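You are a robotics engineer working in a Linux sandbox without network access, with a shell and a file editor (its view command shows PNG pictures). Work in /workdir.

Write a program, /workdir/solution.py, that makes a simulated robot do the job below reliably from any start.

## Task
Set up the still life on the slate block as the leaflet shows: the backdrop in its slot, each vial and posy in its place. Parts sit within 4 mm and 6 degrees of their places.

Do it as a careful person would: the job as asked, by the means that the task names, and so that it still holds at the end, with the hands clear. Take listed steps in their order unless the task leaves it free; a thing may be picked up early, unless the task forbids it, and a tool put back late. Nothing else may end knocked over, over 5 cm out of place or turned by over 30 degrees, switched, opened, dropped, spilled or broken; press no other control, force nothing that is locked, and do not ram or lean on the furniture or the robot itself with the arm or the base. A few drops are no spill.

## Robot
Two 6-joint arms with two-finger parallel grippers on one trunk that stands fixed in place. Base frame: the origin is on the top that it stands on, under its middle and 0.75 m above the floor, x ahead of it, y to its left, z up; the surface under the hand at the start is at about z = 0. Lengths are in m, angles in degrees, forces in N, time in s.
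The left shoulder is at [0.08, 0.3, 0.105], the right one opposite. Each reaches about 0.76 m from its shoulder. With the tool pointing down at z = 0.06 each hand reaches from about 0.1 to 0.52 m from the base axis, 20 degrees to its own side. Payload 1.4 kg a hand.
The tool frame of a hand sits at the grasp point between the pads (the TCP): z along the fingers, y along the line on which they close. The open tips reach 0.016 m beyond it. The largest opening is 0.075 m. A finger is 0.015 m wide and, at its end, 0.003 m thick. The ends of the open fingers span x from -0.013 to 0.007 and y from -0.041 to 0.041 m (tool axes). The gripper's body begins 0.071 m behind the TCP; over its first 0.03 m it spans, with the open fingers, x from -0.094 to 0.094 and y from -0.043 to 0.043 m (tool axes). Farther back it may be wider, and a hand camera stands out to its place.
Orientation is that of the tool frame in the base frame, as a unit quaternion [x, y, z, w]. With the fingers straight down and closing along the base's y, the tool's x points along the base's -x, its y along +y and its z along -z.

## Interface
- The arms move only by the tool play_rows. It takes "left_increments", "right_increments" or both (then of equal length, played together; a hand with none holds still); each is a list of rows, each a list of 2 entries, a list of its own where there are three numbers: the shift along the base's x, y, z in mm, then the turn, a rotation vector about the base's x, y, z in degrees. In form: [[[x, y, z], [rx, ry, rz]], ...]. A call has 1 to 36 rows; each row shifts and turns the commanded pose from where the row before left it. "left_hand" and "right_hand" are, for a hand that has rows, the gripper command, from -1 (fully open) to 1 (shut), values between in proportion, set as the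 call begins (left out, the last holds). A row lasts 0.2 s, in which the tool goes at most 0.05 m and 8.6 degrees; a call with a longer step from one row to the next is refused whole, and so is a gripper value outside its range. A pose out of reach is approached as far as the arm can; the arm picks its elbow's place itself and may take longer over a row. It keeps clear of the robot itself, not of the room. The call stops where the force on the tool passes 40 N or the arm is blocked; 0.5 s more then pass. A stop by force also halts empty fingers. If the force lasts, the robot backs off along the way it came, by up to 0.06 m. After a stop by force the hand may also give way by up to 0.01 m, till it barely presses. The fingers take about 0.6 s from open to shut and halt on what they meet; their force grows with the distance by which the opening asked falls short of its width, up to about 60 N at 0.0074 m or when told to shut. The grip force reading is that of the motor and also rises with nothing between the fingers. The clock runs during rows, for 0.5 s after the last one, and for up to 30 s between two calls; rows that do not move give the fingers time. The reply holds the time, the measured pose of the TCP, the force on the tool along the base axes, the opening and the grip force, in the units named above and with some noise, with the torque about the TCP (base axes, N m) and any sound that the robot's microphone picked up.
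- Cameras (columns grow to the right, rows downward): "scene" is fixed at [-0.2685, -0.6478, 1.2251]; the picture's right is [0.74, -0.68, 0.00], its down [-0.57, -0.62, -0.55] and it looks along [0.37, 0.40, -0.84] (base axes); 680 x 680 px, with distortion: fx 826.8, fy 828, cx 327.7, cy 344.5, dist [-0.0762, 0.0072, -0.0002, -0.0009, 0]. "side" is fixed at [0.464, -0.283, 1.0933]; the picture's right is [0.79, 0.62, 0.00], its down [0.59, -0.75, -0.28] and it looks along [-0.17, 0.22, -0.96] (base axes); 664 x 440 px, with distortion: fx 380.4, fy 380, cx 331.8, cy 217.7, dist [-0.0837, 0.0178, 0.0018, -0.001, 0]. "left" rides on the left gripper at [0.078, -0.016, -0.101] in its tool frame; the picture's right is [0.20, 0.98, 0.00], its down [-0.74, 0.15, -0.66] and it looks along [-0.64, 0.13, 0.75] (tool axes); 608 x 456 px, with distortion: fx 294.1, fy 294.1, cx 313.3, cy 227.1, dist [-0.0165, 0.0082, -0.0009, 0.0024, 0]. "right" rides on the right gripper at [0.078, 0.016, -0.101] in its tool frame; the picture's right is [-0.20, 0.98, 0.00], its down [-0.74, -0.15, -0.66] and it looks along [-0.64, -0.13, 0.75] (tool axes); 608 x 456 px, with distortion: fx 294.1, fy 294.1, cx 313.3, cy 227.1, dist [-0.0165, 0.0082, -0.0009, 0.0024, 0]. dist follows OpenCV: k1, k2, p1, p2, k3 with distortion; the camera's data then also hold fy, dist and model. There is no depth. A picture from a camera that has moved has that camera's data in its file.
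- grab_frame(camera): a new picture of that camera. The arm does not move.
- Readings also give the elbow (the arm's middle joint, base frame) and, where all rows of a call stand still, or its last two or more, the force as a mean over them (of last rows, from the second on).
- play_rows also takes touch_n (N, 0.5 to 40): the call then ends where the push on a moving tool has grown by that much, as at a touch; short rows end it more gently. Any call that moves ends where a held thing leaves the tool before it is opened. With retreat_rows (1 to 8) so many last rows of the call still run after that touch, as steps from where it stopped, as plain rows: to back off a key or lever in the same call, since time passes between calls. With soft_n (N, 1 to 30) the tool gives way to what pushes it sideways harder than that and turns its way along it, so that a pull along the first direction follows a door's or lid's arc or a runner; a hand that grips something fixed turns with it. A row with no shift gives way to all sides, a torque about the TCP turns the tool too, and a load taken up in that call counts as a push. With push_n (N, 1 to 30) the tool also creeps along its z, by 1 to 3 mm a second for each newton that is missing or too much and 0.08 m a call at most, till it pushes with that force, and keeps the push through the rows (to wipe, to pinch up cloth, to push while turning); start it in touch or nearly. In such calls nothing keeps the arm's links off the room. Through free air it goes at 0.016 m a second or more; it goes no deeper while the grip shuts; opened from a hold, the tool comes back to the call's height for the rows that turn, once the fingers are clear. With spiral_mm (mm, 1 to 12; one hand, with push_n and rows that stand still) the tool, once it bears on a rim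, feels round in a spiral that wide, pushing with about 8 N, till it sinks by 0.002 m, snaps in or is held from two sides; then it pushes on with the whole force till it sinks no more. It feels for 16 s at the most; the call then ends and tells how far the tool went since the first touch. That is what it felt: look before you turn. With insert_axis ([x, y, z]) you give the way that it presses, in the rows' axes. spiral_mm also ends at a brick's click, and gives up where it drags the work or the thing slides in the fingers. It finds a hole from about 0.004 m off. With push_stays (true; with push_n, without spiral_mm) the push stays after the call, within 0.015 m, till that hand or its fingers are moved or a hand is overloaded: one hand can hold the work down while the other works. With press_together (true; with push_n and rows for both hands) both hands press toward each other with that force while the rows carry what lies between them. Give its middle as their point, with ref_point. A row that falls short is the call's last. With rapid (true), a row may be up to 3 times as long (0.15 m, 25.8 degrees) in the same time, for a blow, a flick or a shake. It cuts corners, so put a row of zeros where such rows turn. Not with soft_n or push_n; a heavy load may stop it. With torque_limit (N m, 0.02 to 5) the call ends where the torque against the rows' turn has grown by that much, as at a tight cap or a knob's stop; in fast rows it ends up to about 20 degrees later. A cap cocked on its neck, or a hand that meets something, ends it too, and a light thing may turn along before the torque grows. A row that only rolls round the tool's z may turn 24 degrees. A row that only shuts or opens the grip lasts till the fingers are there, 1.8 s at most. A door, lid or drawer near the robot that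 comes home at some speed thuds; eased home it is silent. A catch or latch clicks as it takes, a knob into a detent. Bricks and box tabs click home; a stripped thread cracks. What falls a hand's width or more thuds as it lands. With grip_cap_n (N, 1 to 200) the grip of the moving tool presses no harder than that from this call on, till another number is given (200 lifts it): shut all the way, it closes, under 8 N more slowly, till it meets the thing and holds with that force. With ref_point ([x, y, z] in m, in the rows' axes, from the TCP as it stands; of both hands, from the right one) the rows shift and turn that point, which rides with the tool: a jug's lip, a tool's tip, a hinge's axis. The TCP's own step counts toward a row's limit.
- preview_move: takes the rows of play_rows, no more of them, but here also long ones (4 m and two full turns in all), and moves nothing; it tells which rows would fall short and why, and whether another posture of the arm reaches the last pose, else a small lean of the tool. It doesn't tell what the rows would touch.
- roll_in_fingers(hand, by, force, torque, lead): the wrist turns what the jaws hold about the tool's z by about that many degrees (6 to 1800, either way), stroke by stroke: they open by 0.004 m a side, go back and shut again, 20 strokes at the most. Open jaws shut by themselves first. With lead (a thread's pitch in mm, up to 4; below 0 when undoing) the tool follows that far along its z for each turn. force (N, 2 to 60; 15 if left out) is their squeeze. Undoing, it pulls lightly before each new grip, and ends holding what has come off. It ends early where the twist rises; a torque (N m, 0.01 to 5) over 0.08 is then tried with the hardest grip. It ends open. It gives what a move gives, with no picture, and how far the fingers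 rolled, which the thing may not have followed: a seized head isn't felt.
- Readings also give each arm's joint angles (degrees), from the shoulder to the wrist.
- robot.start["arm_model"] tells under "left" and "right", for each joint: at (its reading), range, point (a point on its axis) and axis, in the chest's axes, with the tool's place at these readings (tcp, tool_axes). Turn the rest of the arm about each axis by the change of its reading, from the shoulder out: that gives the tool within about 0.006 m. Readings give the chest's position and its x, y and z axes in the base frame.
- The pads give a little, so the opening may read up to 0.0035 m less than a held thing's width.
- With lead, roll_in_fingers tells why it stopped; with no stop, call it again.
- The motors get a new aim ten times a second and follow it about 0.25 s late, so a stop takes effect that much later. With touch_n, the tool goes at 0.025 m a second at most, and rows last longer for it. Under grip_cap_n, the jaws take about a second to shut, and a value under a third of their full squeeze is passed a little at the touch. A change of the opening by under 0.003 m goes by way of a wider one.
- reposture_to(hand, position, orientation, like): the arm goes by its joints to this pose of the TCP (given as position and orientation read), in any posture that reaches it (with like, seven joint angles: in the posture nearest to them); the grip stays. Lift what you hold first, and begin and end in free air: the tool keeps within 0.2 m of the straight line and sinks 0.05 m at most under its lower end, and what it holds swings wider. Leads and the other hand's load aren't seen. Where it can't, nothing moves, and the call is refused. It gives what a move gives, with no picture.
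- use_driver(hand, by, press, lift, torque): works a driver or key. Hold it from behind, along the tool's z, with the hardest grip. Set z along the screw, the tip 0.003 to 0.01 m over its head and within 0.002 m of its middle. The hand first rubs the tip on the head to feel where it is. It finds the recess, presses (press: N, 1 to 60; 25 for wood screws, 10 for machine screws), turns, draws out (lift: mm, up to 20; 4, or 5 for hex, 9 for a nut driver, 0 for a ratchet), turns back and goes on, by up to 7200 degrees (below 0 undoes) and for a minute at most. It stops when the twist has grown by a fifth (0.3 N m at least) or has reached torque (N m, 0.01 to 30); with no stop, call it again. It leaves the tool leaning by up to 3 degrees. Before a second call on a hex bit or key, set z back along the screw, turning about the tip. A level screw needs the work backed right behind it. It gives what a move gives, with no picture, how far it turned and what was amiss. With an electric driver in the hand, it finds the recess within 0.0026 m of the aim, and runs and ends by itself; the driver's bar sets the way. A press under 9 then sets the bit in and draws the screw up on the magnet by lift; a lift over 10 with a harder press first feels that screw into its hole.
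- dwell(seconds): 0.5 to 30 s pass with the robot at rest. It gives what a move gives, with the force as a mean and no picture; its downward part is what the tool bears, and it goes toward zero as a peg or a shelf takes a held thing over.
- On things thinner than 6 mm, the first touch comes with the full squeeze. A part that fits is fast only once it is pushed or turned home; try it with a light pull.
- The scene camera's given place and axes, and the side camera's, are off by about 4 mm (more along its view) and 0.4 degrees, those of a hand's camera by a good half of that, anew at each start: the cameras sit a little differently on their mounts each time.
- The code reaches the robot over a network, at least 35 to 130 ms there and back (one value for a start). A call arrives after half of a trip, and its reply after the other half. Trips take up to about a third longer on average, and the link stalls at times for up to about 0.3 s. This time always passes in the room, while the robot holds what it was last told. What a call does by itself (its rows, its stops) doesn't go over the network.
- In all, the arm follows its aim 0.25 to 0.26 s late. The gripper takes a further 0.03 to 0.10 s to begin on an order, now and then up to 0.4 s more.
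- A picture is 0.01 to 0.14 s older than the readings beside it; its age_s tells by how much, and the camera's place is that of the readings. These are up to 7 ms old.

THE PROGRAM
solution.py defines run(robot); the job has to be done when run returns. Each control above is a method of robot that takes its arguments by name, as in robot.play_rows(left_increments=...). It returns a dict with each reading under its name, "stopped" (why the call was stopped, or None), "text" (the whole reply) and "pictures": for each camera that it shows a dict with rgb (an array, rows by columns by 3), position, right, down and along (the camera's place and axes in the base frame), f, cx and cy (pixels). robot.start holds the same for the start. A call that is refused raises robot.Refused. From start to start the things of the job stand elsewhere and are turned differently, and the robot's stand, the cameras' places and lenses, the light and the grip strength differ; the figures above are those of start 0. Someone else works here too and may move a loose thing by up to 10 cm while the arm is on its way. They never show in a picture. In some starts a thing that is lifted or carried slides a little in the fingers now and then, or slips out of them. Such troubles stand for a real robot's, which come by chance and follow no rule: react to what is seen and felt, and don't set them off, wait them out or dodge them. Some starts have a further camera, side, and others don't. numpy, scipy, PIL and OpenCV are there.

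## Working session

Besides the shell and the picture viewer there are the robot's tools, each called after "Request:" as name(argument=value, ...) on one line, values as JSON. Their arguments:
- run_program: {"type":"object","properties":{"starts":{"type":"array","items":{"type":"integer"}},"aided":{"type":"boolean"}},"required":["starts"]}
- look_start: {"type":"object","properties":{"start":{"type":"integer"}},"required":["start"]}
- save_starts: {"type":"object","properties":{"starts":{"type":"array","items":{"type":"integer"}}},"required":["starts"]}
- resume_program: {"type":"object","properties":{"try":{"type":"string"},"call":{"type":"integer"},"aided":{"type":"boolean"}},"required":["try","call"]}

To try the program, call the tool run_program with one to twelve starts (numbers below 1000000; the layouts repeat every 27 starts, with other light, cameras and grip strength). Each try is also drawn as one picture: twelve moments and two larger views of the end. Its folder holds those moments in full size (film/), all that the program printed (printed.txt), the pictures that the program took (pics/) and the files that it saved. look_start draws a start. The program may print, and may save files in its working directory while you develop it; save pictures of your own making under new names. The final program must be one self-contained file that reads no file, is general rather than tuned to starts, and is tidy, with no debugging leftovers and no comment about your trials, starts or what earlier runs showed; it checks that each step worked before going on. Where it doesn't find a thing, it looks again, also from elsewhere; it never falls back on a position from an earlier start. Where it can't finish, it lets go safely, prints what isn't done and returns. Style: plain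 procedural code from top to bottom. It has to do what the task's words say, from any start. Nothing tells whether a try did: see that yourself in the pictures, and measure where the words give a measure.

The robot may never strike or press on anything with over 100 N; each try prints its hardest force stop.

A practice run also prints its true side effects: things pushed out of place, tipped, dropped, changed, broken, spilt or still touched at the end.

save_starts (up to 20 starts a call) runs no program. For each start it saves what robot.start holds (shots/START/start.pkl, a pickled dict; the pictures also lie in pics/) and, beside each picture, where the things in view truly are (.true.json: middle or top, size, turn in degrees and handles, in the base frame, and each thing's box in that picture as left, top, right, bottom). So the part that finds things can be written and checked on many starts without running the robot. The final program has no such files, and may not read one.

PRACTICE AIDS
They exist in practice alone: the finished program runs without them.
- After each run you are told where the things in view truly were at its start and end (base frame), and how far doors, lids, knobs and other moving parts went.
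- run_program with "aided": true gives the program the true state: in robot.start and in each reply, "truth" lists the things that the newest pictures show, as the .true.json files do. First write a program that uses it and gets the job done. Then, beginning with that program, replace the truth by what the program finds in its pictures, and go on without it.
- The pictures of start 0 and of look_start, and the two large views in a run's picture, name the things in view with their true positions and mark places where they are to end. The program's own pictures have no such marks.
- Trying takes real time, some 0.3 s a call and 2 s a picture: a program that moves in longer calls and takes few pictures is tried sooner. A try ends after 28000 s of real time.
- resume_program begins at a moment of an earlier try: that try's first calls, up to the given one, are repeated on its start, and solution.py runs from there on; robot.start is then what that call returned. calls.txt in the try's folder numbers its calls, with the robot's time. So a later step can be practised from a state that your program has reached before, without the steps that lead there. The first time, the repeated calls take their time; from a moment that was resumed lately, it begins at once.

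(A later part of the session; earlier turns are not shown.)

```bash
cd /workdir && cat src/a_kin.py src/c_room.py
```

```text
import itertools

import cv2
import numpy as np
from scipy.linalg import block_diag
from scipy.spatial.transform import Rotation

# ---------------------------------------------------------------- frames

UP = np.array([0.0, 0.0, 1.0])
RANDOM = np.random.default_rng(0)


def unit(v):
    v = np.asarray(v, float)
    return v / (np.linalg.norm(v, axis=-1, keepdims=True) + 1e-12)


def turn(vector):
    return Rotation.from_rotvec(vector).as_matrix()


def turn_vector(matrix):
    return Rotation.from_matrix(matrix).as_rotvec()


def frame(rotation=np.eye(3), position=(0, 0, 0)):
    rotation, position = np.asarray(rotation, float), np.asarray(position, float)
    out = np.zeros(np.broadcast_shapes(rotation.shape[:-2], position.shape[:-1]) + (4, 4))
    out[..., :3, :3], out[..., :3, 3], out[..., 3, 3] = rotation, position, 1
    return out


def flat_frame(x, y, yaw, z=0.0):
    return frame(about(2, yaw), (x, y, z))


def inverse(pose):
    back = np.swapaxes(pose[..., :3, :3], -1, -2)
    return frame(back, -(back @ pose[..., :3, 3:])[..., 0])


def apply(pose, points):
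    return np.asarray(points, float) @ pose[:3, :3].T + pose[:3, 3]


def shifted(pose, offset):
    return frame(pose[..., :3, :3], pose[..., :3, 3] + offset)


def nudge(six):
    """The pose for a shift and a rotation vector (..., 6)."""
    six = np.asarray(six, float)
    return frame(turn(six[..., 3:]), six[..., :3])


def six_of(pose):
    return np.concatenate([pose[..., :3, 3], turn_vector(pose[..., :3, :3])], -1)


def adjoint(pose):
    """Takes a small shift and turn from the pose's own axes to those that it is given in."""
    rotation = pose[:3, :3]
    return np.block([[rotation, np.cross(pose[:3, 3], rotation.T).T], [np.zeros((3, 3)), rotation]])


def about(axis, angle):
    """Rotation matrices about a coordinate axis, for any array of angles."""
    angle = np.asarray(angle, float)
    i, j = (axis + 1) % 3, (axis + 2) % 3
    out = np.zeros(angle.shape + (3, 3))
    out[..., axis, axis] = 1
    out[..., i, i] = out[..., j, j] = np.cos(angle)
    out[..., j, i] = np.sin(angle)
    out[..., i, j] = -out[..., j, i]
    return out


def yaw_of(vector):
    return np.arctan2(vector[1], vector[0])


def wrap(angle):
    return (angle + np.pi) % (2 * np.pi) - np.pi


# ---------------------------------------------------------------- arm kinematics

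HANDS = ("left", "right")
OTHER = {"left": "right", "right": "left"}
FOOT = {"left": np.array([0.06, 0.3, 0.0]), "right": np.array([0.06, -0.3, 0.0])}
JOINT_AXIS = (2, 1, 1, 1, 2, 0)
LINK = np.array([[0.02, 0, 0.105], [0, 0, 0.264], [0.245, 0, 0.06], [0.074, 0, 0], [0, 0, 0], [0.1663, 0, -0.044]])
TOOL_AXES = np.array([[0, 0, 1.0], [0, 1, 0], [-1, 0, 0]])
JOINT_LOW = np.radians([-146, -88, -88, -88, -84, -118])
JOINT_HIGH = np.radians([146, 118, 85, 88, 84, 118])
JOINT_LEVER = np.array([0.45, 0.45, 0.4, 0.3, 0.25, 0.18])
PARKED = {hand: np.radians([0, -35, 8, 70, 0, 0]) for hand in HANDS}
LOOKOUT = np.radians([0, -25, -5, 80, 0, 0])

# How each arm's foot and joints are off from their readings, as far as the pictures have shown it.
STAND = {hand: np.eye(4) for hand in HANDS}
JOINT_OFFSET = {hand: np.zeros(6) for hand in HANDS}


def chain(hand, q):
    """Each link's rotation and origin, and the tool's pose, for joint angles q (..., 6)."""
    q = np.asarray(q, float)
    rotation, point = STAND[hand][:3, :3], apply(STAND[hand], FOOT[hand]) + np.zeros(q.shape[:-1] + (3,))
    rotations, points = [], []
    for k in range(6):
        rotation = rotation @ about(JOINT_AXIS[k], q[..., k])
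        rotations.append(rotation)
        points.append(point)
        point = point + rotation @ LINK[k]
    return rotations, points, frame(rotation @ TOOL_AXES, point)


def tool_pose(hand, q):
    return chain(hand, q)[2]


def joints_for(hand, pose):
    """Joint angles for tool poses (..., 4, 4) and the room left to the nearest limit (below 0: out of reach)."""
    pose = inverse(STAND[hand]) @ pose
    flange = pose[..., :3, :3] @ TOOL_AXES.T
    wrist = pose[..., :3, 3] - flange @ LINK[5] - FOOT[hand]
    q1 = np.arctan2(wrist[..., 1], wrist[..., 0])
    local = about(2, -q1) @ flange
    pitch = np.arctan2(-local[..., 2, 0], local[..., 0, 0])
    q5 = np.arcsin(np.clip(local[..., 1, 0], -1, 1))
    q6 = np.arctan2(-local[..., 1, 2], local[..., 1, 1])
    out = np.hypot(wrist[..., 0], wrist[..., 1]) - LINK[0, 0] - LINK[3, 0] * np.cos(pitch)
    high = wrist[..., 2] - LINK[0, 2] + LINK[3, 0] * np.sin(pitch)
    upper, fore = LINK[1, 2], np.linalg.norm(LINK[2])
    cosine = (out ** 2 + high ** 2 - upper ** 2 - fore ** 2) / (2 * upper * fore)
    bend = np.arccos(np.clip(cosine, -1, 1))
    q2 = np.arctan2(out, high) - np.arctan2(fore * np.sin(bend), upper + fore * np.cos(bend))
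    q3 = bend - np.arctan2(LINK[2, 0], LINK[2, 2])
    q = np.stack([q1, q2, q3, wrap(pitch - q2 - q3), q5, q6], -1)
    low, high = JOINT_LOW + np.maximum(JOINT_OFFSET[hand], 0), JOINT_HIGH + np.minimum(JOINT_OFFSET[hand], 0)
    room = np.minimum(np.minimum(q - low, high - q).min(-1), (bend - 0.3) / 3)
    return q, room
from a_kin import *
from b_cam import *
# ---------------------------------------------------------------- the parts and their places

BLOCK_HALF = np.array([0.11, 0.043])
BLOCK_TOP, BLOCK_FLOOR = 0.03, 0.008
HOLE_PITCH, HOLE_Y, HOLE_RADIUS = 0.065, -0.018, 0.01012
SLOT_Y, SLOT_HALF = 0.031, np.array([0.0908, 0.0018])
BOARD_HALF, BOARD_HEIGHT, BOARD_THICK = 0.09, 0.22, 0.003
VIAL_RADIUS, VIAL_FLOOR, RIM_RADIUS, RIM_HALF = 0.01, 0.005, 0.0086, 0.001
VIAL_HEIGHT = {"blue": 0.072, "orange": 0.088, "green": 0.056}
STEM_RADIUS, POSY_HEAD, POSY_RESTING, POSY_SLOPE = 0.0055, 0.175, 0.014, 0.085
TABLE_HALF = np.array([0.6, 0.4])

# The leaflet, seen with the backdrop behind: from the left, yellow in blue, teal in orange, pink in green.
COLUMN = {"blue": -1, "orange": 0, "green": 1, "yellow": -1, "teal": 0, "pink": 1}
VIALS, POSIES = ("blue", "orange", "green"), ("yellow", "teal", "pink")
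VIAL_OF = dict(zip(POSIES, VIALS))
THINGS = ("block", "board") + VIALS + POSIES


def kind_of(name):
    return "vial" if name in VIALS else "posy" if name in POSIES else name


def title_of(name):
    return f"{name} {kind_of(name)}" if name in COLUMN else name


def middle_of(name):
    return UP * {"board": BOARD_HEIGHT / 2, "block": BLOCK_TOP, "posy": 0.105}.get(kind_of(name), VIAL_HEIGHT.get(name, 0) / 2)


def place_of(name, block):
    """Where a part's frame (at its foot, z along it) is to end."""
    if name == "board":
        return block @ frame(position=(0, SLOT_Y, BLOCK_FLOOR))
    return block @ frame(position=(COLUMN[name] * HOLE_PITCH, HOLE_Y, BLOCK_FLOOR + VIAL_FLOOR * (name in POSIES)))


def holder_of(board):
    return flat_frame(*board[:2, 3], yaw_of(board[:3, 0]))


def mouth_height(name):
    return BLOCK_FLOOR + VIAL_HEIGHT[VIAL_OF[name]] if name in POSIES else BLOCK_TOP


def lying(pose, height, back, slope=0.0):
    """The frame of a long part that lies along a level pose's x, with its foot so far back."""
    return pose @ frame(about(1, np.pi / 2 - slope), (0, 0, height)) @ frame(position=(0, 0, -back))


def on_table(table, points, margin=0.0):
    return (abs(apply(inverse(table), points)[..., :2]) < TABLE_HALF - margin).all(-1)


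# ---------------------------------------------------------------- room for the arm

FINGER_BALLS = 0.001 * np.array([(x, y, z, r) for z, y, r, row in (
    (13, 1.5, 3.5, (0,)), (6, 2, 3.5, (1, -5)), (-2, 2.5, 4, (1, -5, -11)), (-11, 3.5, 5, (0, -10, -20)),
    (-21, 6.5, 7.5, (-2, -15, -28)), (-34, 10, 10.5, (-5, -22, -40)), (-50, 12, 13, (-7, -30, -55)),
    (-61, 12, 13, (-60, -81)), (-72, 11, 13, (-8, -44, -80))) for x in row])
PALM_BALLS = 0.001 * np.array(
    [(x, y, -78, 13) for x in (-8, -26, -44, -62, -80) for y in (-31, 31)]
    + [(x, y, -78, 13) for x in (-8, -80) for y in (-10, 10)]
    + [(-76, y, -100, 17) for y in (-9, 9)] + [(-12, y, -92, 12) for y in (-26, 0, 26)]
    + [(-44, 0, z, 31) for z in (-100, -122, -144, -166)]
    + [(x, 0, -118, 14) for x in (0, 20, 40, 60)])
ARM_BALLS = ((1, [(0, 0, 0.16, 0.04), (0, 0, 0.21, 0.04)]),
             (2, [(0, 0, 0, 0.055)] + [(x, 0, 0.06, 0.036) for x in (0.04, 0.08, 0.12, 0.16, 0.2)]),
             (3, [(0, 0, 0, 0.044), (0.03, 0, 0.01, 0.036), (0.072, 0, 0.055, 0.035), (0.072, 0, 0.08, 0.036)]))


def slab(pose, centre, half, rounding=0.0):
    """An obstacle: a box grown by a radius."""
    pose = pose @ frame(position=centre)
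    span = np.abs(pose[:3, :3]) @ half + rounding
    return pose[:3, :3], pose[:3, 3], np.asarray(half, float), rounding, span


def rod(a, b, radius):
    along = unit(np.subtract(b, a))
    side = unit(np.cross(along, [0.36, 0.8, 0.48]))
    pose = frame(np.array([side, np.cross(along, side), along]).T, np.add(a, b) / 2)
    return slab(pose, (0, 0, 0), (0, 0, np.linalg.norm(np.subtract(b, a)) / 2), radius)


def grown(solid, by):
    return (*solid[:3], solid[3] + by, solid[4] + by)


def solids(name, pose):
    kind = kind_of(name)
    if kind == "vial":
        return [slab(pose, (0, 0, VIAL_HEIGHT[name] / 2), (0.004, 0.004, VIAL_HEIGHT[name] / 2 - 0.005), 0.006)]
    if kind == "posy":
        return [slab(pose, (0, 0, 0.075), (0, 0, 0.07), 0.008), slab(pose, (0, 0, 0.175), (0, 0, 0.02), 0.027)]
    if kind == "leaflet":
        return [slab(pose @ frame(about(0, -0.505), (0, -0.023, 0.1325)), (0, 0.02, 0), (0.21, 0.02, 0.151), 0.004),
                slab(pose, (0, 0.05, 0.07), (0.21, 0.047, 0.07), 0.004)]
    if kind == "table":
        return [slab(pose, (0, 0.91, 1), (2, 0.5, 1.5)), slab(pose, (1.25, 0, 1), (0.5, 2, 1.5)),
                slab(pose, (-1.18, 0, 0), (0.5, 0.5, 0.28))]
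    if kind == "unseen":
        return [slab(pose, (1.22, 0, 0), (1, 2, 0.24)), slab(np.eye(4), (1, 0, 0), (1, 2, 0.1))]
    centre, half = {"block": ((0, 0, 0.015), (0.11, 0.043, 0.015)), "board": ((0, 0, 0.11), (0.09, 0.002, 0.11)),
                    "holder": ((0, 0, 0.013), (0.04, 0.03, 0.013)), "rest": ((0, 0, 0.007), (0.012, 0.1, 0.0075))}[kind]
    return [slab(pose, centre, half)]


def part_balls(name):
    """Balls that cover a carried part, in its own frame."""
    if name in VIALS:
        return np.array([(0, 0, z, 0.011) for z in np.linspace(0.009, VIAL_HEIGHT[name] - 0.009, 6)])
    if name in POSIES:
        return np.array([(0, 0, z, 0.007) for z in np.arange(0.005, 0.135, 0.012)]
                        + [(0, 0, z, 0.023) for z in (0.155, 0.173, 0.191)])
    return np.array([(x, 0, z, 0.004) for x in np.linspace(-0.087, 0.087, 11) for z in np.linspace(0.003, 0.217, 12)
                     if abs(x) > 0.08 or z < 0.01 or z > 0.21 or abs(abs(x) - 0.035) < 0.005])


def body_solids(hand, other_q, berth=0.0):
    """The arms' feet, and with an extra berth the trunk and the other arm."""
    rotations, points, tool = chain(OTHER[hand], other_q)
    feet = [rod((0, 0, 0), (0, 0, 0.06), 0.057), rod(FOOT[hand], FOOT[hand] + [0, 0, 0.1], 0.06),
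            *[slab(np.eye(4), foot, (0.037, 0.1, 0.066), 0.005) for foot in FOOT.values()]]
    trunk = [rod((-0.01, 0, 0.11), (-0.161, 0, 0.544), 0.03), rod((-0.161, 0, 0.56), (-0.113, 0, 0.669), 0.08)]
    arm = [rod(points[0], points[1], 0.06), rod(points[1], points[2], 0.056),
           rod(points[2] + rotations[2] @ [0.03, 0, 0.06], points[3], 0.046),
           rod(points[4], points[4] + rotations[3] @ [0, 0, 0.08], 0.04),
           rod(points[3], apply(tool, (-0.044, 0, -0.1)), 0.046),
           slab(tool, (-0.044, 0, -0.07), (0.046, 0.06, 0.03), 0.004),
           slab(tool, (-0.02, 0, -0.014), (0.024, 0.045, 0.028), 0.004),
           rod(apply(tool, (0, 0, -0.12)), apply(tool, (0.083, 0, -0.107)), 0.034)]
    return feet + [grown(solid, berth / 2) for solid in trunk] + [grown(solid, berth) for solid in arm]


def arm_balls(hand, q, width, load):
    rotations, points, tool = chain(hand, q)
    finger = FINGER_BALLS + [0, width / 2, 0, 0]
    camera = np.r_[apply(MOUNT[hand], (0, 0, -0.007)), 0.02]
    balls = np.vstack([finger, finger * [1, -1, 1, 1], PALM_BALLS, camera, load])
    centres = [balls[:, :3] @ np.swapaxes(tool[:, :3, :3], 1, 2) + tool[:, None, :3, 3]]
    radii = [balls[:, 3]]
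    for k, link in ARM_BALLS:
        link = np.array(link)
        centres.append(link[:, :3] @ np.swapaxes(rotations[k], 1, 2) + points[k][:, None])
        radii.append(link[:, 3])
    return np.concatenate(centres, 1), np.concatenate(radii), len(balls), points


def gap_to_rod(centres, a, b):
    along, offset = (b - a)[:, None], centres - a[:, None]
    share = np.clip((offset * along).sum(-1) / (along * along).sum(-1), 0, 1)
    return np.linalg.norm(offset - share[..., None] * along, axis=-1)


def clearance(hand, q, obstacles, width, load=np.zeros((0, 4)), limit=0.04):
    """For each posture, the least gap between the arm with its load and the room, up to a limit."""
    q = np.atleast_2d(q)
    if len(q) > 500:
        return np.concatenate([clearance(hand, some, obstacles, width, load, limit) for some in np.array_split(q, 2)])
    centres, radii, in_hand, points = arm_balls(hand, q, width, load)
    gaps = np.minimum(centres[..., 2] - radii + 0.008 * (radii < 0.0036), limit)
    some = np.r_[0:in_hand - len(load):3, in_hand - len(load) - 1:in_hand]
    own = (gap_to_rod(centres[:, some], points[1], points[2]) - radii[some] - 0.045).min(1)
    some = np.r_[in_hand - len(load) - 1:in_hand]
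    own = np.minimum(own, (gap_to_rod(centres[:, some], centres[:, in_hand + 3], points[3]) - radii[some] - 0.035).min(1))
    own = np.minimum(own, np.einsum("ni,ni->n", points[4] - points[0], unit((points[1] - points[0]) @ STAND[hand][:3, :3] * [1, 1, 0])) - 0.05)
    flat, flat_gaps = centres.reshape(-1, 3), gaps.reshape(-1)
    x, y, z = np.ascontiguousarray(flat.T, np.float32)
    reach = np.tile(radii + limit, len(centres)).astype(np.float32)
    for rotation, centre, half, rounding, span in obstacles:
        (cx, cy, cz), (sx, sy, sz) = centre.tolist(), span.tolist()
        near = np.flatnonzero(np.maximum(np.maximum(abs(x - cx) - sx, abs(y - cy) - sy), abs(z - cz) - sz) < reach)
        if len(near):
            beyond = np.maximum(np.abs((flat[near] - centre) @ rotation) - half, 0)
            gap = np.sqrt(np.einsum("ij,ij->i", beyond, beyond)) - rounding - reach[near] + limit
            flat_gaps[near] = np.minimum(flat_gaps[near], gap)
    return np.minimum(flat_gaps.reshape(gaps.shape).min(1), own)
```

```bash
cd /workdir && cat src/e_plan.py src/f_move.py
```

```text
from c_room import *
# ---------------------------------------------------------------- grips and ways

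OPENING = {"board": 0.026, "vial": 0.042, "posy": 0.032}
LETTING_GO = {"board": 0.02, "vial": 0.034, "posy": 0.024}
THICKNESS = {"board": BOARD_THICK, "vial": 2 * VIAL_RADIUS, "posy": 2 * STEM_RADIUS}
ROOMY, TIGHT, HOVER = 0.014, 0.003, 0.01
BOARD_TWISTS = np.radians([0, 6, -6, 12, -12, 17, -17])  # where no grip is square to it, the board turns into the fingers
NO_LOAD = np.zeros((0, 4))


def obstacles_for(job, hand, without=(), berth=0.0):
    return body_solids(hand, job["q"][OTHER[hand]], berth) + [
        solid for name, pose in job["world"].items() if name not in without for solid in solids(name, pose)]


def gap_to_part(name, grips, balls):
    centres = balls[:, :3] @ np.swapaxes(grips[..., :3, :3], -1, -2) + grips[..., None, :3, 3]
    return np.min([(np.linalg.norm(np.maximum(abs(centres - centre) - half, 0), axis=-1) - rounding - balls[:, 3]).min(-1)
                   for _, centre, half, rounding, _ in solids(name, np.eye(4))], 0)


def exits_of(name, grips):
    """For each grip, three shifts in the part's frame that free the open fingers, and which of them are of use."""
    back = -grips[:, :3, 2]
    ways = np.stack([back, UP + 0 * back, unit(back * [1, 1, 0] + [1e-6, 0, 0])], 1)
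    lengths = np.arange(0.02, 0.125, 0.01)
    moved = shifted(grips[:, None, None], ways[:, :, None] * lengths[:, None])
    free = gap_to_part(name, moved, FINGER_BALLS) > 0.014
    unhindered = np.minimum(gap_to_part(name, moved, PALM_BALLS),
                            gap_to_part(name, moved, FINGER_BALLS + [0, OPENING[kind_of(name)] / 2, 0, 0])) > 0
    usable = (free & np.logical_and.accumulate(unhindered, -1)).any(-1)
    return ways * lengths[free.argmax(-1)][..., None], usable


def grips_of(name):
    """The tool's poses in a part's frame that hold it, and how much less each is liked."""
    kind = kind_of(name)
    if kind == "board":
        options = [(x, z, lean, 0, 0.01 * abs(x)) for x in (-0.08, -0.06, -0.03, 0, 0.03, 0.06, 0.08)
                   for z in (0.06, 0.1, 0.14, 0.17, 0.19, 0.21) for lean in range(-110, 111, 10)]
    elif kind == "vial":
        top = VIAL_HEIGHT[name]
        options = [(0, z, lean, 0, 0.03 * z + 0.003 * (abs(lean) < 20)) for z in (top - 0.012, max(0.038, top - 0.034))
                   for lean in (-90, -75, -60, -45, -30, -15, 0, 15, 30, 45, 60)]
    else:
        options = [(0, z, lean, back, 0.03 * (0.104 - z) + 0.3 * back) for z in (0.06, 0.08, 0.104) for back in (0, 0.007)
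                   for lean in (-120, -95, -80, -68, -58, -50, -42, 45, 55, 64, 72, 82, 100, 125)]
    x, z, lean, back, dislike = np.array(options).T
    grips = frame(about(1, -np.radians(lean)) @ np.diag([-1.0, 1, -1]), np.c_[x, 0 * x, z])
    grips = grips @ frame(position=np.c_[0.003 * (kind == "vial") + 0 * x, 0 * x, -back])
    camera = [0.083, 0, -0.107, 0.018]
    fingers = FINGER_BALLS + [0, THICKNESS[kind] / 2, 0, 0]
    usable = (gap_to_part(name, grips, np.vstack([PALM_BALLS, camera])) > 0.003) & (gap_to_part(name, grips, fingers) > -0.007)
    return grips[usable], dislike[usable]


def ways_in(name, grips):
    """The ways by which a held part can enter its place: poses relative to the seated part, the deepest first."""
    if name not in POSIES:
        return [(frame(position=np.outer((0, BLOCK_TOP - BLOCK_FLOOR + HOVER), UP))[:, None], 0.0)]
    full = VIAL_HEIGHT[VIAL_OF[name]] - VIAL_FLOOR
    deep = np.clip(grips[:, 2, 3] - 0.026, 0.03, full)
    shallow = np.clip(full + grips[:, 2, 3] - 0.118, 0.034, full)
    ways = []
    for depth, lean, dislike in ((deep, 0, 0), (shallow, 0, 0.002), (shallow, -10, 0.004), (shallow, 10, 0.004)):
        depths = np.array([depth, 0.014 + 0 * deep, -HOVER + 0 * deep])
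        leans = np.radians([0.3 * lean, lean, lean])[:, None]
        ways.append((frame(about(1, leans), full * UP) @ frame(position=-depths[..., None] * UP), dislike))
    return ways


def rate(job, hand, name, pose, grips, placing=False, extra=()):
    """For each grip, the most room that the hand has at a part's pose and on its way to and from there."""
    obstacles = obstacles_for(job, hand, [name]) + list(extra)
    width = (LETTING_GO if placing else OPENING)[kind_of(name)]
    spins = pose @ frame(about(2, np.radians(np.arange(0, 360, 180 if name == "board" else 6))))
    spins = spins[abs(spins[:, 2, 1]) < 0.45]
    best = [{"score": -1.0}] * len(grips)
    for steps, dislike in ways_in(name, grips) if placing else [(np.eye(4)[None, None], 0.0)]:
        parts = np.broadcast_to(spins[None, :, None] @ steps[:, None], (len(steps), len(spins), len(grips), 4, 4))
        if not placing:
            parts = np.concatenate([parts, shifted(parts, 0.028 * UP)])
        q, room = joints_for(hand, parts @ grips)
        wanted = np.array([choice["score"] for choice in best]) < ROOMY - dislike
        spin, grip = np.nonzero((room.min(0) > 0) & wanted)
        if not len(grip):
            continue
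        score = room_score(hand, q[:, spin, grip], room[:, spin, grip], obstacles, width)
        spin, grip, score = spin[score > 0], grip[score > 0], score[score > 0]
        if not len(grip):
            continue
        released = steps[0] @ grips  # a posy that is let go early sinks on between the fingers
        exits, usable = exits_of(name, released)
        usable &= (gap_to_part(name, released, np.vstack([PALM_BALLS, FINGER_BALLS + [0, width / 2, 0, 0]])) > 0)[:, None]
        away = spins[spin, None] @ shifted(released[grip, None], exits[grip] * np.reshape((0.5, 1), (2, 1, 1, 1)))
        scores = room_score(hand, *joints_for(hand, away), obstacles, width)
        scores = np.where(usable[grip], np.minimum(scores, score[:, None]), -1) - [0, 0.001, 0.001]
        scores -= dislike + 0.01 * abs(spins[spin, 2, 1:2]) + 0.001 * (q[0, spin, grip, 4:5] ** 2)
        for g in np.unique(grip):
            k = np.flatnonzero(grip == g)[scores[grip == g].max(1).argmax()]
            if scores[k].max() > best[g]["score"]:
                best[g] = {"score": scores[k].max(), "hand": hand, "grip": grips[g], "parts": parts[:, spin[k], g],
                           "away": away[1, k, scores[k].argmax()]}
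    return best


def room_score(hand, q, room, obstacles, width):
    """The least of the gaps and of the joints' room (0.2 m a radian) along the first axis; little gain once roomy."""
    gaps = np.zeros(room.shape)
    if (room > 0).any():
        gaps[room > 0] = clearance(hand, q[room > 0], obstacles, width, limit=0.03)
    least = np.minimum(gaps, 0.2 * room + TIGHT * (room > 0)).min(0)
    return np.minimum(least, 0.016 + 0.2 * least)


def scores_of(choices):
    return np.array([choice["score"] for choice in choices])


def resting_pose(name, x, y, yaw):
    if name in POSIES:
        return lying(flat_frame(x, y, yaw), POSY_RESTING, 0.105, POSY_SLOPE)
    return flat_frame(x, y, yaw)


def free_spots(job, name, count):
    """Poses on the table where a part can be put down to be taken anew, the roomiest first."""
    poses = np.array([resting_pose(name, *spot) for spot in RANDOM.uniform((0.08, -0.6, -np.pi), (0.52, 0.3, np.pi), (8 * count, 3))])
    centres = part_balls(name)[:, :3] @ np.swapaxes(poses[:, :3, :3], 1, 2) + poses[:, None, :3, 3]
    things = [rod(foot, foot + 0.1 * UP, 0.1) for foot in (FOOT["left"], FOOT["right"], 0 * UP)] + [
        solid for other, pose in job["world"].items() if other != name for solid in solids(other, pose)]
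    gaps = np.min([np.linalg.norm(np.maximum(abs((centres - centre) @ rotation) - half, 0), axis=-1).min(1) - rounding
                   for rotation, centre, half, rounding, _ in things], 0)
    gaps[~on_table(job["world"]["table"], centres, 0.07).all(1)] = 0
    order = np.argsort(-np.minimum(gaps, 0.06), kind="stable")
    return poses[order[gaps[order] > 0.03][:count]]


def plan_transfer(job, name):
    """How to take a part, and where to put it down first if that grip cannot bring it to its place."""
    grips, dislike = grips_of(name)
    for _, grip in job["held"].values():
        grips, dislike = np.concatenate([grip[None], grips]), np.r_[0, dislike]
    dislike = np.tile(dislike, 2)
    goal = place_of(name, job["world"]["block"])
    for twist in BOARD_TWISTS if name == "board" and not job["held"] else (0,):
        twisted = frame(about(2, twist) @ grips[:, :3, :3], grips[:, :3, 3])
        picks = [choice for hand in HANDS for choice in rate(job, hand, name, job["world"][name], twisted)]
        if scores_of(picks).max() > 2 * TIGHT:
            break
    taking = (scores_of(picks) - dislike * 0.5) * RANDOM.uniform(0.85 ** job["mishaps"], 1, len(picks))
    for hand in job["held"]:
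        taking = np.where(np.arange(len(picks)) == HANDS.index(hand) * len(grips), ROOMY, -1.0)
    placing = np.concatenate([scores_of(rate(job, hand, name, goal, grips, True)) for hand in HANDS]) - dislike
    direct = np.minimum(taking, placing)
    score, pick, spot = direct.max(), picks[direct.argmax()], None
    hope = min(taking.max(), placing.max(), ROOMY)
    if score < 0.7 * hope and name == "board":
        for k in np.argsort(-taking * RANDOM.uniform(0.7, 1, len(taking)))[:8]:
            if score < min(0.7 * hope, taking[k]):
                passing = min(taking[k], plan_handover(job, HANDS[k // len(grips)], name, grips[k % len(grips)])["score"])
                if passing > score:
                    score, pick = passing, picks[k]
    elif score < 0.7 * hope:
        useful = (np.maximum(taking, placing) > max(score, 0.4 * hope)).reshape(2, -1)
        for pose in free_spots(job, name, 150):
            between = np.full(useful.shape, -1.0)
            for k, hand in enumerate(HANDS):
                if useful[k].any():
                    between[k, useful[k]] = scores_of(rate(job, hand, name, pose, grips[useful[k]]))
            first, second = np.minimum(taking, between.ravel()), np.minimum(placing, between.ravel())
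            if min(first.max(), second.max()) > max(score, 1.25 * direct.max()) + 0.001:
                score, pick, spot = min(first.max(), second.max()), picks[first.argmax()], pose
            if score > 0.85 * hope:
                break
    return score, pick, spot


def next_part(job, names):
    """Which of these parts to set first, so that the tightest of them has the most room."""
    block, room = job["world"]["block"], {}
    for name in names:
        grips = grips_of(name)[0]
        others = [other for other in names if other != name]
        room[name] = max(scores_of(rate(job, hand, name, job["world"][name], grips)).max() for hand in HANDS)
        for count in range(len(others), -1, -1):
            for earlier in itertools.combinations(others, count):
                extra = [solid for other in earlier for solid in solids(other, place_of(other, block))]
                best = room.get((name, frozenset(others)), -1)
                for hand in HANDS[::-1]:
                    if best < ROOMY:
                        best = max(best, scores_of(rate(job, hand, name, place_of(name, block), grips, True, extra)).max())
                room[name, frozenset(earlier)] = best
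    return max(itertools.permutations(names), key=lambda order: sorted(
        np.minimum([room[order[0]]] + [room[name, frozenset(order[:k])] for k, name in enumerate(order)], ROOMY)))[0]


def plan_handover(job, giver, name, grip, any_grip=False):
    """A pose in the air where the other hand can take the board, if possible by a grip that suits its place."""
    taker = OTHER[giver]
    grips, dislike = grips_of(name)
    parked = dict(job, q=PARKED)
    placing = scores_of(rate(parked, taker, name, place_of(name, job["world"]["block"]), grips, True)) - dislike
    own = scores_of(rate(parked, giver, name, place_of(name, job["world"]["block"]), grips, True)) - dislike
    if any_grip:
        placing = 0.5 * ROOMY - dislike
    elif placing.max() < 0.6 * min(own.max(), ROOMY):
        placing = ROOMY - dislike
    grips, placing = np.concatenate([grips, flat_frame(0, 0, np.pi) @ grips]), np.tile(placing, 2)
    apart = np.linalg.norm(grips[:, :3, 3] - grip[:3, 3], axis=1) > 0.08
    useful = apart & (placing > 0.5 * min(placing[apart].max(), ROOMY))
    grips, placing = grips[useful], placing[useful]
    exits, usable = exits_of(name, grips)
    count, best = 60000, {"score": 0.0}
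    which, way = RANDOM.integers(len(grips), size=count), RANDOM.integers(3, size=count)
    yaw, lean, tilt = RANDOM.uniform(-1, 1, (3, count)) * [[np.pi], [0.9], [0.5]]
    poses = frame(about(2, yaw) @ about(0, lean) @ about(1, tilt), RANDOM.uniform((0.15, -0.25, 0.18), (0.5, 0.25, 0.5), (count, 3)))
    poses = poses @ frame(position=-UP * BOARD_HEIGHT / 2)
    giver_exits, giver_usable = exits_of(name, grip[None])
    leave = giver_exits[0, giver_usable[0].argmax()]
    q_giver, room_giver = joints_for(giver, poses @ shifted(grip, np.outer((0, 1), leave))[:, None])
    q_taker, room_taker = joints_for(taker, poses @ np.stack([grips[which], shifted(grips[which], exits[which, way])]))
    promise = np.minimum(0.1 * np.minimum(room_giver, room_taker).min(0), placing[which]) * usable[which, way]
    promise *= 1 - 0.15 * np.hypot(lean, tilt)
    for k in np.argsort(-promise * RANDOM.uniform(0.6, 1, count))[:400]:
        if promise[k] > best["score"]:
            there = dict(job, q={giver: q_giver[0, k], taker: q_taker[0, k]})
            gap = min(clearance(giver, q_giver[:, k], obstacles_for(there, giver, [name]), OPENING[name]).min(),
                      clearance(taker, q_taker[:, k], obstacles_for(there, taker, [name]), OPENING[name]).min(),
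                      clearance(giver, q_giver[0, k], obstacles_for(parked, giver, [name]), 0, load_of(name, grip))[0])
            if min(0.6 * gap, promise[k]) > best["score"]:
                best = {"score": min(0.6 * gap, promise[k]), "hand": taker, "grip": grips[which[k]], "parts": poses[k][None],
                        "away": poses[k] @ shifted(grips[which[k]], exits[which[k], way[k]]), "leave": leave}
    return best if any_grip or best["score"] > TIGHT else plan_handover(job, giver, name, grip, True)


def load_of(name, grip):
    balls = part_balls(name)
    return np.c_[apply(inverse(grip), balls[:, :3]), balls[:, 3]]


def between(a, b, step):
    return np.linspace(a, b, int(np.linalg.norm((b - a) * JOINT_LEVER) / step) + 2)


def find_way(hand, start, goal, obstacles, width, load, margin):
    """Postures between which the arm moves clear of everything: two random trees, then short cuts."""
    ends = np.array([start, goal])
    at_ends = clearance(hand, ends, obstacles, width, load)

    def reached(a, b):
        line = between(a, b, 0.008)
        needed = (at_ends - 0.002 + 0.12 * np.linalg.norm((line[:, None] - ends) * JOINT_LEVER, axis=2)).min(1)
        bad = np.flatnonzero(clearance(hand, line, obstacles, width, load) < np.minimum(needed, margin))
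        return (b, True) if not len(bad) else (line[max(bad[0] - 2, 0)], False)

    trees = [[[start]], [[goal]]]
    for attempt in range(900):
        grown, other = trees[attempt % 2], trees[1 - attempt % 2]
        aim = grown[RANDOM.integers(len(grown))][-1] + RANDOM.normal(size=6) * RANDOM.choice((0.1, 0.3, 0.8)) * (attempt > 0)
        aim = np.clip(aim, JOINT_LOW + 0.06, JOINT_HIGH - 0.06) if attempt else start
        for tree in (grown, other):
            nearest = tree[np.linalg.norm((np.array([way[-1] for way in tree]) - aim) * JOINT_LEVER, axis=1).argmin()]
            aim, met = reached(nearest[-1], aim)
            tree.append(nearest + [aim])
        if met:
            break
    else:
        return None
    way = trees[0][-1] + trees[1][-1][-2::-1]
    for _ in range(2):
        points = [start] + [q for a, b in zip(way, way[1:]) for q in between(a, b, 0.1)[1:]]
        way, k = [start], 0
        while k < len(points) - 1:
            k = next((j for j in range(len(points) - 1, k + 1, -1) if reached(points[k], points[j])[1]), k + 1)
            way.append(points[k])
    return way
from e_plan import *
# ---------------------------------------------------------------- moving

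# Per joint: how far friction holds it back, how that and its sag grow with each N m of weight, and its N m a radian.
STICTION = np.radians([0.45, 0.43, 0.3, 0.6, 0.62, 0.63])
STICTION_UNDER_LOAD = np.radians([0, 0.095, 0.105, 0.25, 0.8, 0])
SAG = np.radians([0, 0.023, 0.027, 0.08, 0.55, 0])
MOST_DROOP = np.radians([0.4, 0.6, 0.6, 1.5, 1.5, 1.5])
STIFFNESS = np.array([80, 80, 80, 10, 10, 10.0])
SWAY = np.array([1, 1, -1, 1, 1, 1])
LINK_MASS = ((0, 0, 0, 0), (1.47, 0, 0, 0.13), (0.98, 0.12, 0, 0.054), (0.47, 0.06, 0, 0.054), (0.4, 0, 0, 0), (0.7, 0.075, 0, -0.005))
OUT_OF_REACH = "out of reach"
HELD_WIDTH = {"board": (0.0009, 0.005), "vial": (0.0155, 0.022), "posy": (0.002, 0.014)}


def check(condition, trouble):
    if not condition:
        raise RuntimeError(trouble)


def weight_torques(hand, q):
    rotations, points, _ = chain(hand, q)
    weights = [(mass, points[k] + rotations[k] @ centre) for k, (mass, *centre) in enumerate(LINK_MASS)]
    moments = np.array([sum(mass * (centre - points[k]) for mass, centre in weights[k:]) for k in range(6)])
    return 9.81 * (np.cross(UP, moments) * [rotations[k][:, JOINT_AXIS[k]] for k in range(6)]).sum(1)


def joint_error(hand, q, trend, values):
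    """How far the joints are from their readings: offset, play after the last motion, sag, and play under the weight."""
    torque = weight_torques(hand, q)
    return values[..., 0:6] + values[..., 6:12] * trend + values[..., 12:18] * torque + values[..., 18:24] * np.tanh(torque / 0.06)


def aim_for(job, hand, q, trend=0):
    """What to ask of the motors for a posture, and how far friction would hold each joint back from it."""
    torque = weight_torques(hand, q)
    return (q - joint_error(hand, q, trend, arm_values(job, hand)) - SAG * torque + job["droop"][hand],
            STICTION + STICTION_UNDER_LOAD * abs(torque))


def motor_angles(hand, pose):
    return joints_for(hand, STAND[hand] @ pose)[0]


def motor_pose(hand, angles):
    return inverse(STAND[hand]) @ tool_pose(hand, angles)


def arm_values(job, hand):
    return job["value"][job["index"][hand]]


def tool_of(job, hand):
    return tool_pose(hand, job["q"][hand])


def take_readings(job, reply):
    job["reply"] = reply
    for hand in HANDS:
        job["read"][hand] = frame(Rotation.from_quat(reply[hand + "_orientation"]).as_matrix(), reply[hand + "_position"])
        angles = motor_angles(hand, job["read"][hand])
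        job["q"][hand] = angles + joint_error(hand, angles, job["trend"][hand], arm_values(job, hand))
        job["width"][hand] = reply[hand + "_width"]


def send(job, hand, aims, **options):
    """Plays the rows that lead the commanded pose through these poses; tells why they were stopped, if so."""
    rows, before = [], job["aim"][hand]
    for aim in aims:
        shift, spin = 1000 * (aim - before)[:3, 3], np.degrees(turn_vector(aim[:3, :3] @ before[:3, :3].T))
        count = int(max(np.linalg.norm(shift) / 48, np.linalg.norm(spin) / 8.4)) + 1
        shift, spin = (shift / count).round(1), (spin / count).round(2)
        rows += [[shift, spin]] * count
        before = frame(turn(np.radians(count * spin)) @ before[:3, :3], before[:3, 3] + 0.001 * count * shift)
    job["aim"][hand] = before
    for chunk in np.array_split(np.array(rows), -(-len(rows) // 36)):
        take_readings(job, job["robot"].play_rows(**{hand + "_increments": chunk.tolist()}, **options))
        if job["reply"]["stopped"] or OUT_OF_REACH in job["reply"]["text"]:
            job["aim"][hand] = job["read"][hand]
            return job["reply"]["stopped"] or OUT_OF_REACH
    return None


def follow(job, hand, postures, **options):
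    """Goes through postures, one a row, aiming ahead by what the joints' friction holds back."""
    aims, before, trend = [], job["q"][hand], job["trend"][hand]
    for q in postures:
        trend, before = np.clip(trend + (q - before) / 0.004, -1, 1), q
        angles, stiction = aim_for(job, hand, q, trend)
        aims.append(angles + 0.9 * stiction * trend)
    job["trend"][hand] = trend
    return send(job, hand, motor_pose(hand, aims + [aims[-1], angles]), **options)


def paced(hand, way, step):
    """Postures along a way, about a step of the tool apart, easing in and out."""
    line = np.vstack([between(a, b, 0.003) for a, b in zip(way, way[1:])])
    moves = six_of(inverse(tool_pose(hand, line[:-1])) @ tool_pose(hand, line[1:]))
    length = np.r_[0, np.cumsum(np.max([np.linalg.norm(moves[:, :3], axis=1), 0.33 * np.linalg.norm(moves[:, 3:], axis=1),
                                        0.25 * abs(np.diff(line, axis=0)).max(1)], 0) + 1e-9)]
    count = int(length[-1] / step) + 3
    steps = np.minimum(np.minimum(np.arange(count) + 1.0, count - 0.4 - np.arange(count)), 2.5)
    return np.array([np.interp(np.cumsum(steps) / steps.sum() * length[-1], length, angles) for angles in line.T]).T


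def clear_way(job, hand, goal, berth):
    """Postures, one a row, that bring the arm with its load to a goal, as far from everything as can be found."""
    name, grip = job["held"].get(hand, (None, None))
    ends, bulk = np.array([job["q"][hand], goal]), (job["width"][hand], load_of(name, grip) if name else NO_LOAD)
    spare = clearance(hand, ends, body_solids(hand, job["q"][OTHER[hand]], berth), *bulk).min() - 0.025
    for berth, margin in ((np.clip(berth + spare, 0, berth), 0.028), (0, 0.022), (0, 0.012), (0, 0.012)):
        way = find_way(hand, *ends, obstacles_for(job, hand, [name], berth), *bulk, margin)
        if way is not None:
            break
    check(way is not None, f"the {hand} arm has no clear way")
    return paced(hand, way, 0.03 if name else 0.04)


def travel(job, hand, goal):
    """Brings the arm to a posture; where the robot won't go so near itself, it goes back and farther round."""
    start = job["q"][hand]
    job["droop"][hand] *= abs(goal - start).max() < 0.5
    for berth in (0.035, 0.08):
        stopped = follow(job, hand, clear_way(job, hand, goal, berth))
        carry_along(job, hand)
        if not stopped or abs(job["q"][hand] - goal).max() < 0.06:
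            return
        check(stopped == OUT_OF_REACH, f"the {hand} arm was stopped: {stopped}")
        follow(job, hand, clear_way(job, hand, start, 0))
        carry_along(job, hand)
    check(False, f"the {hand} arm can't get past the robot's body")


def try_travel(job, hand, goal):
    """Travels where that is only of use, not needed; tells whether it got there."""
    try:
        travel(job, hand, goal)
    except RuntimeError:
        log("no travel", traceback.format_exc()[-200:])  # DEV
        return False
    return True


def blend(a, b, count):
    share = np.arange(1, count + 1)[:, None] / count
    return frame(turn(share * turn_vector(b[:3, :3] @ a[:3, :3].T)) @ a[:3, :3], a[:3, 3] + share * (b - a)[:3, 3])


def glide(job, hand, pose, step=0.008, **options):
    """Moves the tool straight to a pose."""
    now = tool_of(job, hand)
    move = six_of(inverse(now) @ pose)
    count = int(max(np.linalg.norm(move[:3]), 0.2 * np.linalg.norm(move[3:])) / step) + 1
    stopped = follow(job, hand, joints_for(hand, blend(now, pose, count))[0], **options)
    carry_along(job, hand)
    return stopped


def settle(job, hand, pose, tolerance=0.0015, sway=1.4, point=(0, 0, 0)):
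    """Frees the joints from their friction by a fading sway about the pose, until a point of the tool rests there."""
    q = joints_for(hand, pose)[0]
    job["trend"][hand] = np.zeros(6)
    for gain in (0.6, 0.5, 0.4, 0.3):
        angles, stiction = aim_for(job, hand, q)
        sizes = np.arange(sway, 0.3, -0.15)
        sizes = np.r_[np.repeat(sizes * (-1) ** np.arange(len(sizes))[::-1], 2), 0]
        send(job, hand, motor_pose(hand, angles + np.outer(sizes, SWAY * stiction)))
        carry_along(job, hand)
        job["droop"][hand] = np.clip(job["droop"][hand] + gain * (q - job["q"][hand]), -MOST_DROOP, MOST_DROOP)
        tool, sway = tool_of(job, hand), min(sway, 1.2)
        miss = np.r_[(apply(tool, point) - apply(pose, point)) * [1, 1, 0.5], 0.08 * six_of(inverse(pose) @ tool)[3:]]
        if np.linalg.norm(miss) < tolerance or force_on(job, hand) > 7:
            break


def bear(job, hand, poses, points, forces, sway=0.9):
    """Leads the tool through poses, swaying against the joints' friction, while it presses with forces at points."""
    q = joints_for(hand, poses)[0]
    rotations, origins, _ = chain(hand, q)
    torques = np.stack([(np.cross(rotation[:, :, axis], points - origin) * forces).sum(1)
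                        for rotation, origin, axis in zip(rotations, origins, JOINT_AXIS)], 1)
    sizes = sway * np.resize([1, 1, -1, -1], len(q)) * np.minimum(np.arange(len(q))[::-1] / 3, 1)
    job["trend"][hand] = np.zeros(6)
    angles, stiction = aim_for(job, hand, q[-1])
    send(job, hand, motor_pose(hand, angles + q - q[-1] + torques / STIFFNESS + np.outer(sizes, SWAY * stiction)))
    carry_along(job, hand)


def force_on(job, hand):
    return np.linalg.norm(job["reply"][hand + "_contact_force"])


def holding(job, hand):
    least, most = HELD_WIDTH[kind_of(job["held"][hand][0])]
    return least < job["width"][hand] < most


def carry_along(job, hand):
    if hand in job["held"]:
        name, grip = job["held"][hand]
        job["world"][name] = tool_of(job, hand) @ inverse(grip)
        job["spots"].pop(name, None)
        check(holding(job, hand), f"the {hand} hand has no hold of the {title_of(name)}")


def set_fingers(job, hand, width, rows=2, **options):
    send(job, hand, [job["aim"][hand]] * rows, **{hand + "_hand": float(np.clip(1 - width / 0.0375, -1, 1))}, **options)
    return job["width"][hand]


def park(job, hand):
    if abs(job["q"][hand] - PARKED[hand]).max() > 0.1:
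        travel(job, hand, PARKED[hand])


def lift_clear(job, hand, table):
    """Raises a hand straight up and off a near wall, leaning it only as far as the wrist needs, and draws it in."""
    way, start = [job["q"][hand]], tool_of(job, hand)
    if clearance(hand, way[0], solids("table", table)[:1], job["width"][hand])[0] < 0.03:
        start = shifted(start, -0.02 * table[:3, 1])
    leans = turn(np.outer(np.arange(0, 1.2, 0.02), about(2, way[0][0]) @ [0, -1, 0])) @ start[:3, :3]
    for z in np.arange(start[2, 3] + 0.01, 0.32, 0.02):
        q, room = joints_for(hand, frame(leans, np.r_[start[:2, 3], z]))
        if room.max() > 0.02:
            way.append(q[np.argmax(room > 0.02)])
    check(not follow(job, hand, paced(hand, way + [np.r_[way[-1][0], LOOKOUT[1:]]], 0.03)), f"the {hand} arm can't rise")
```

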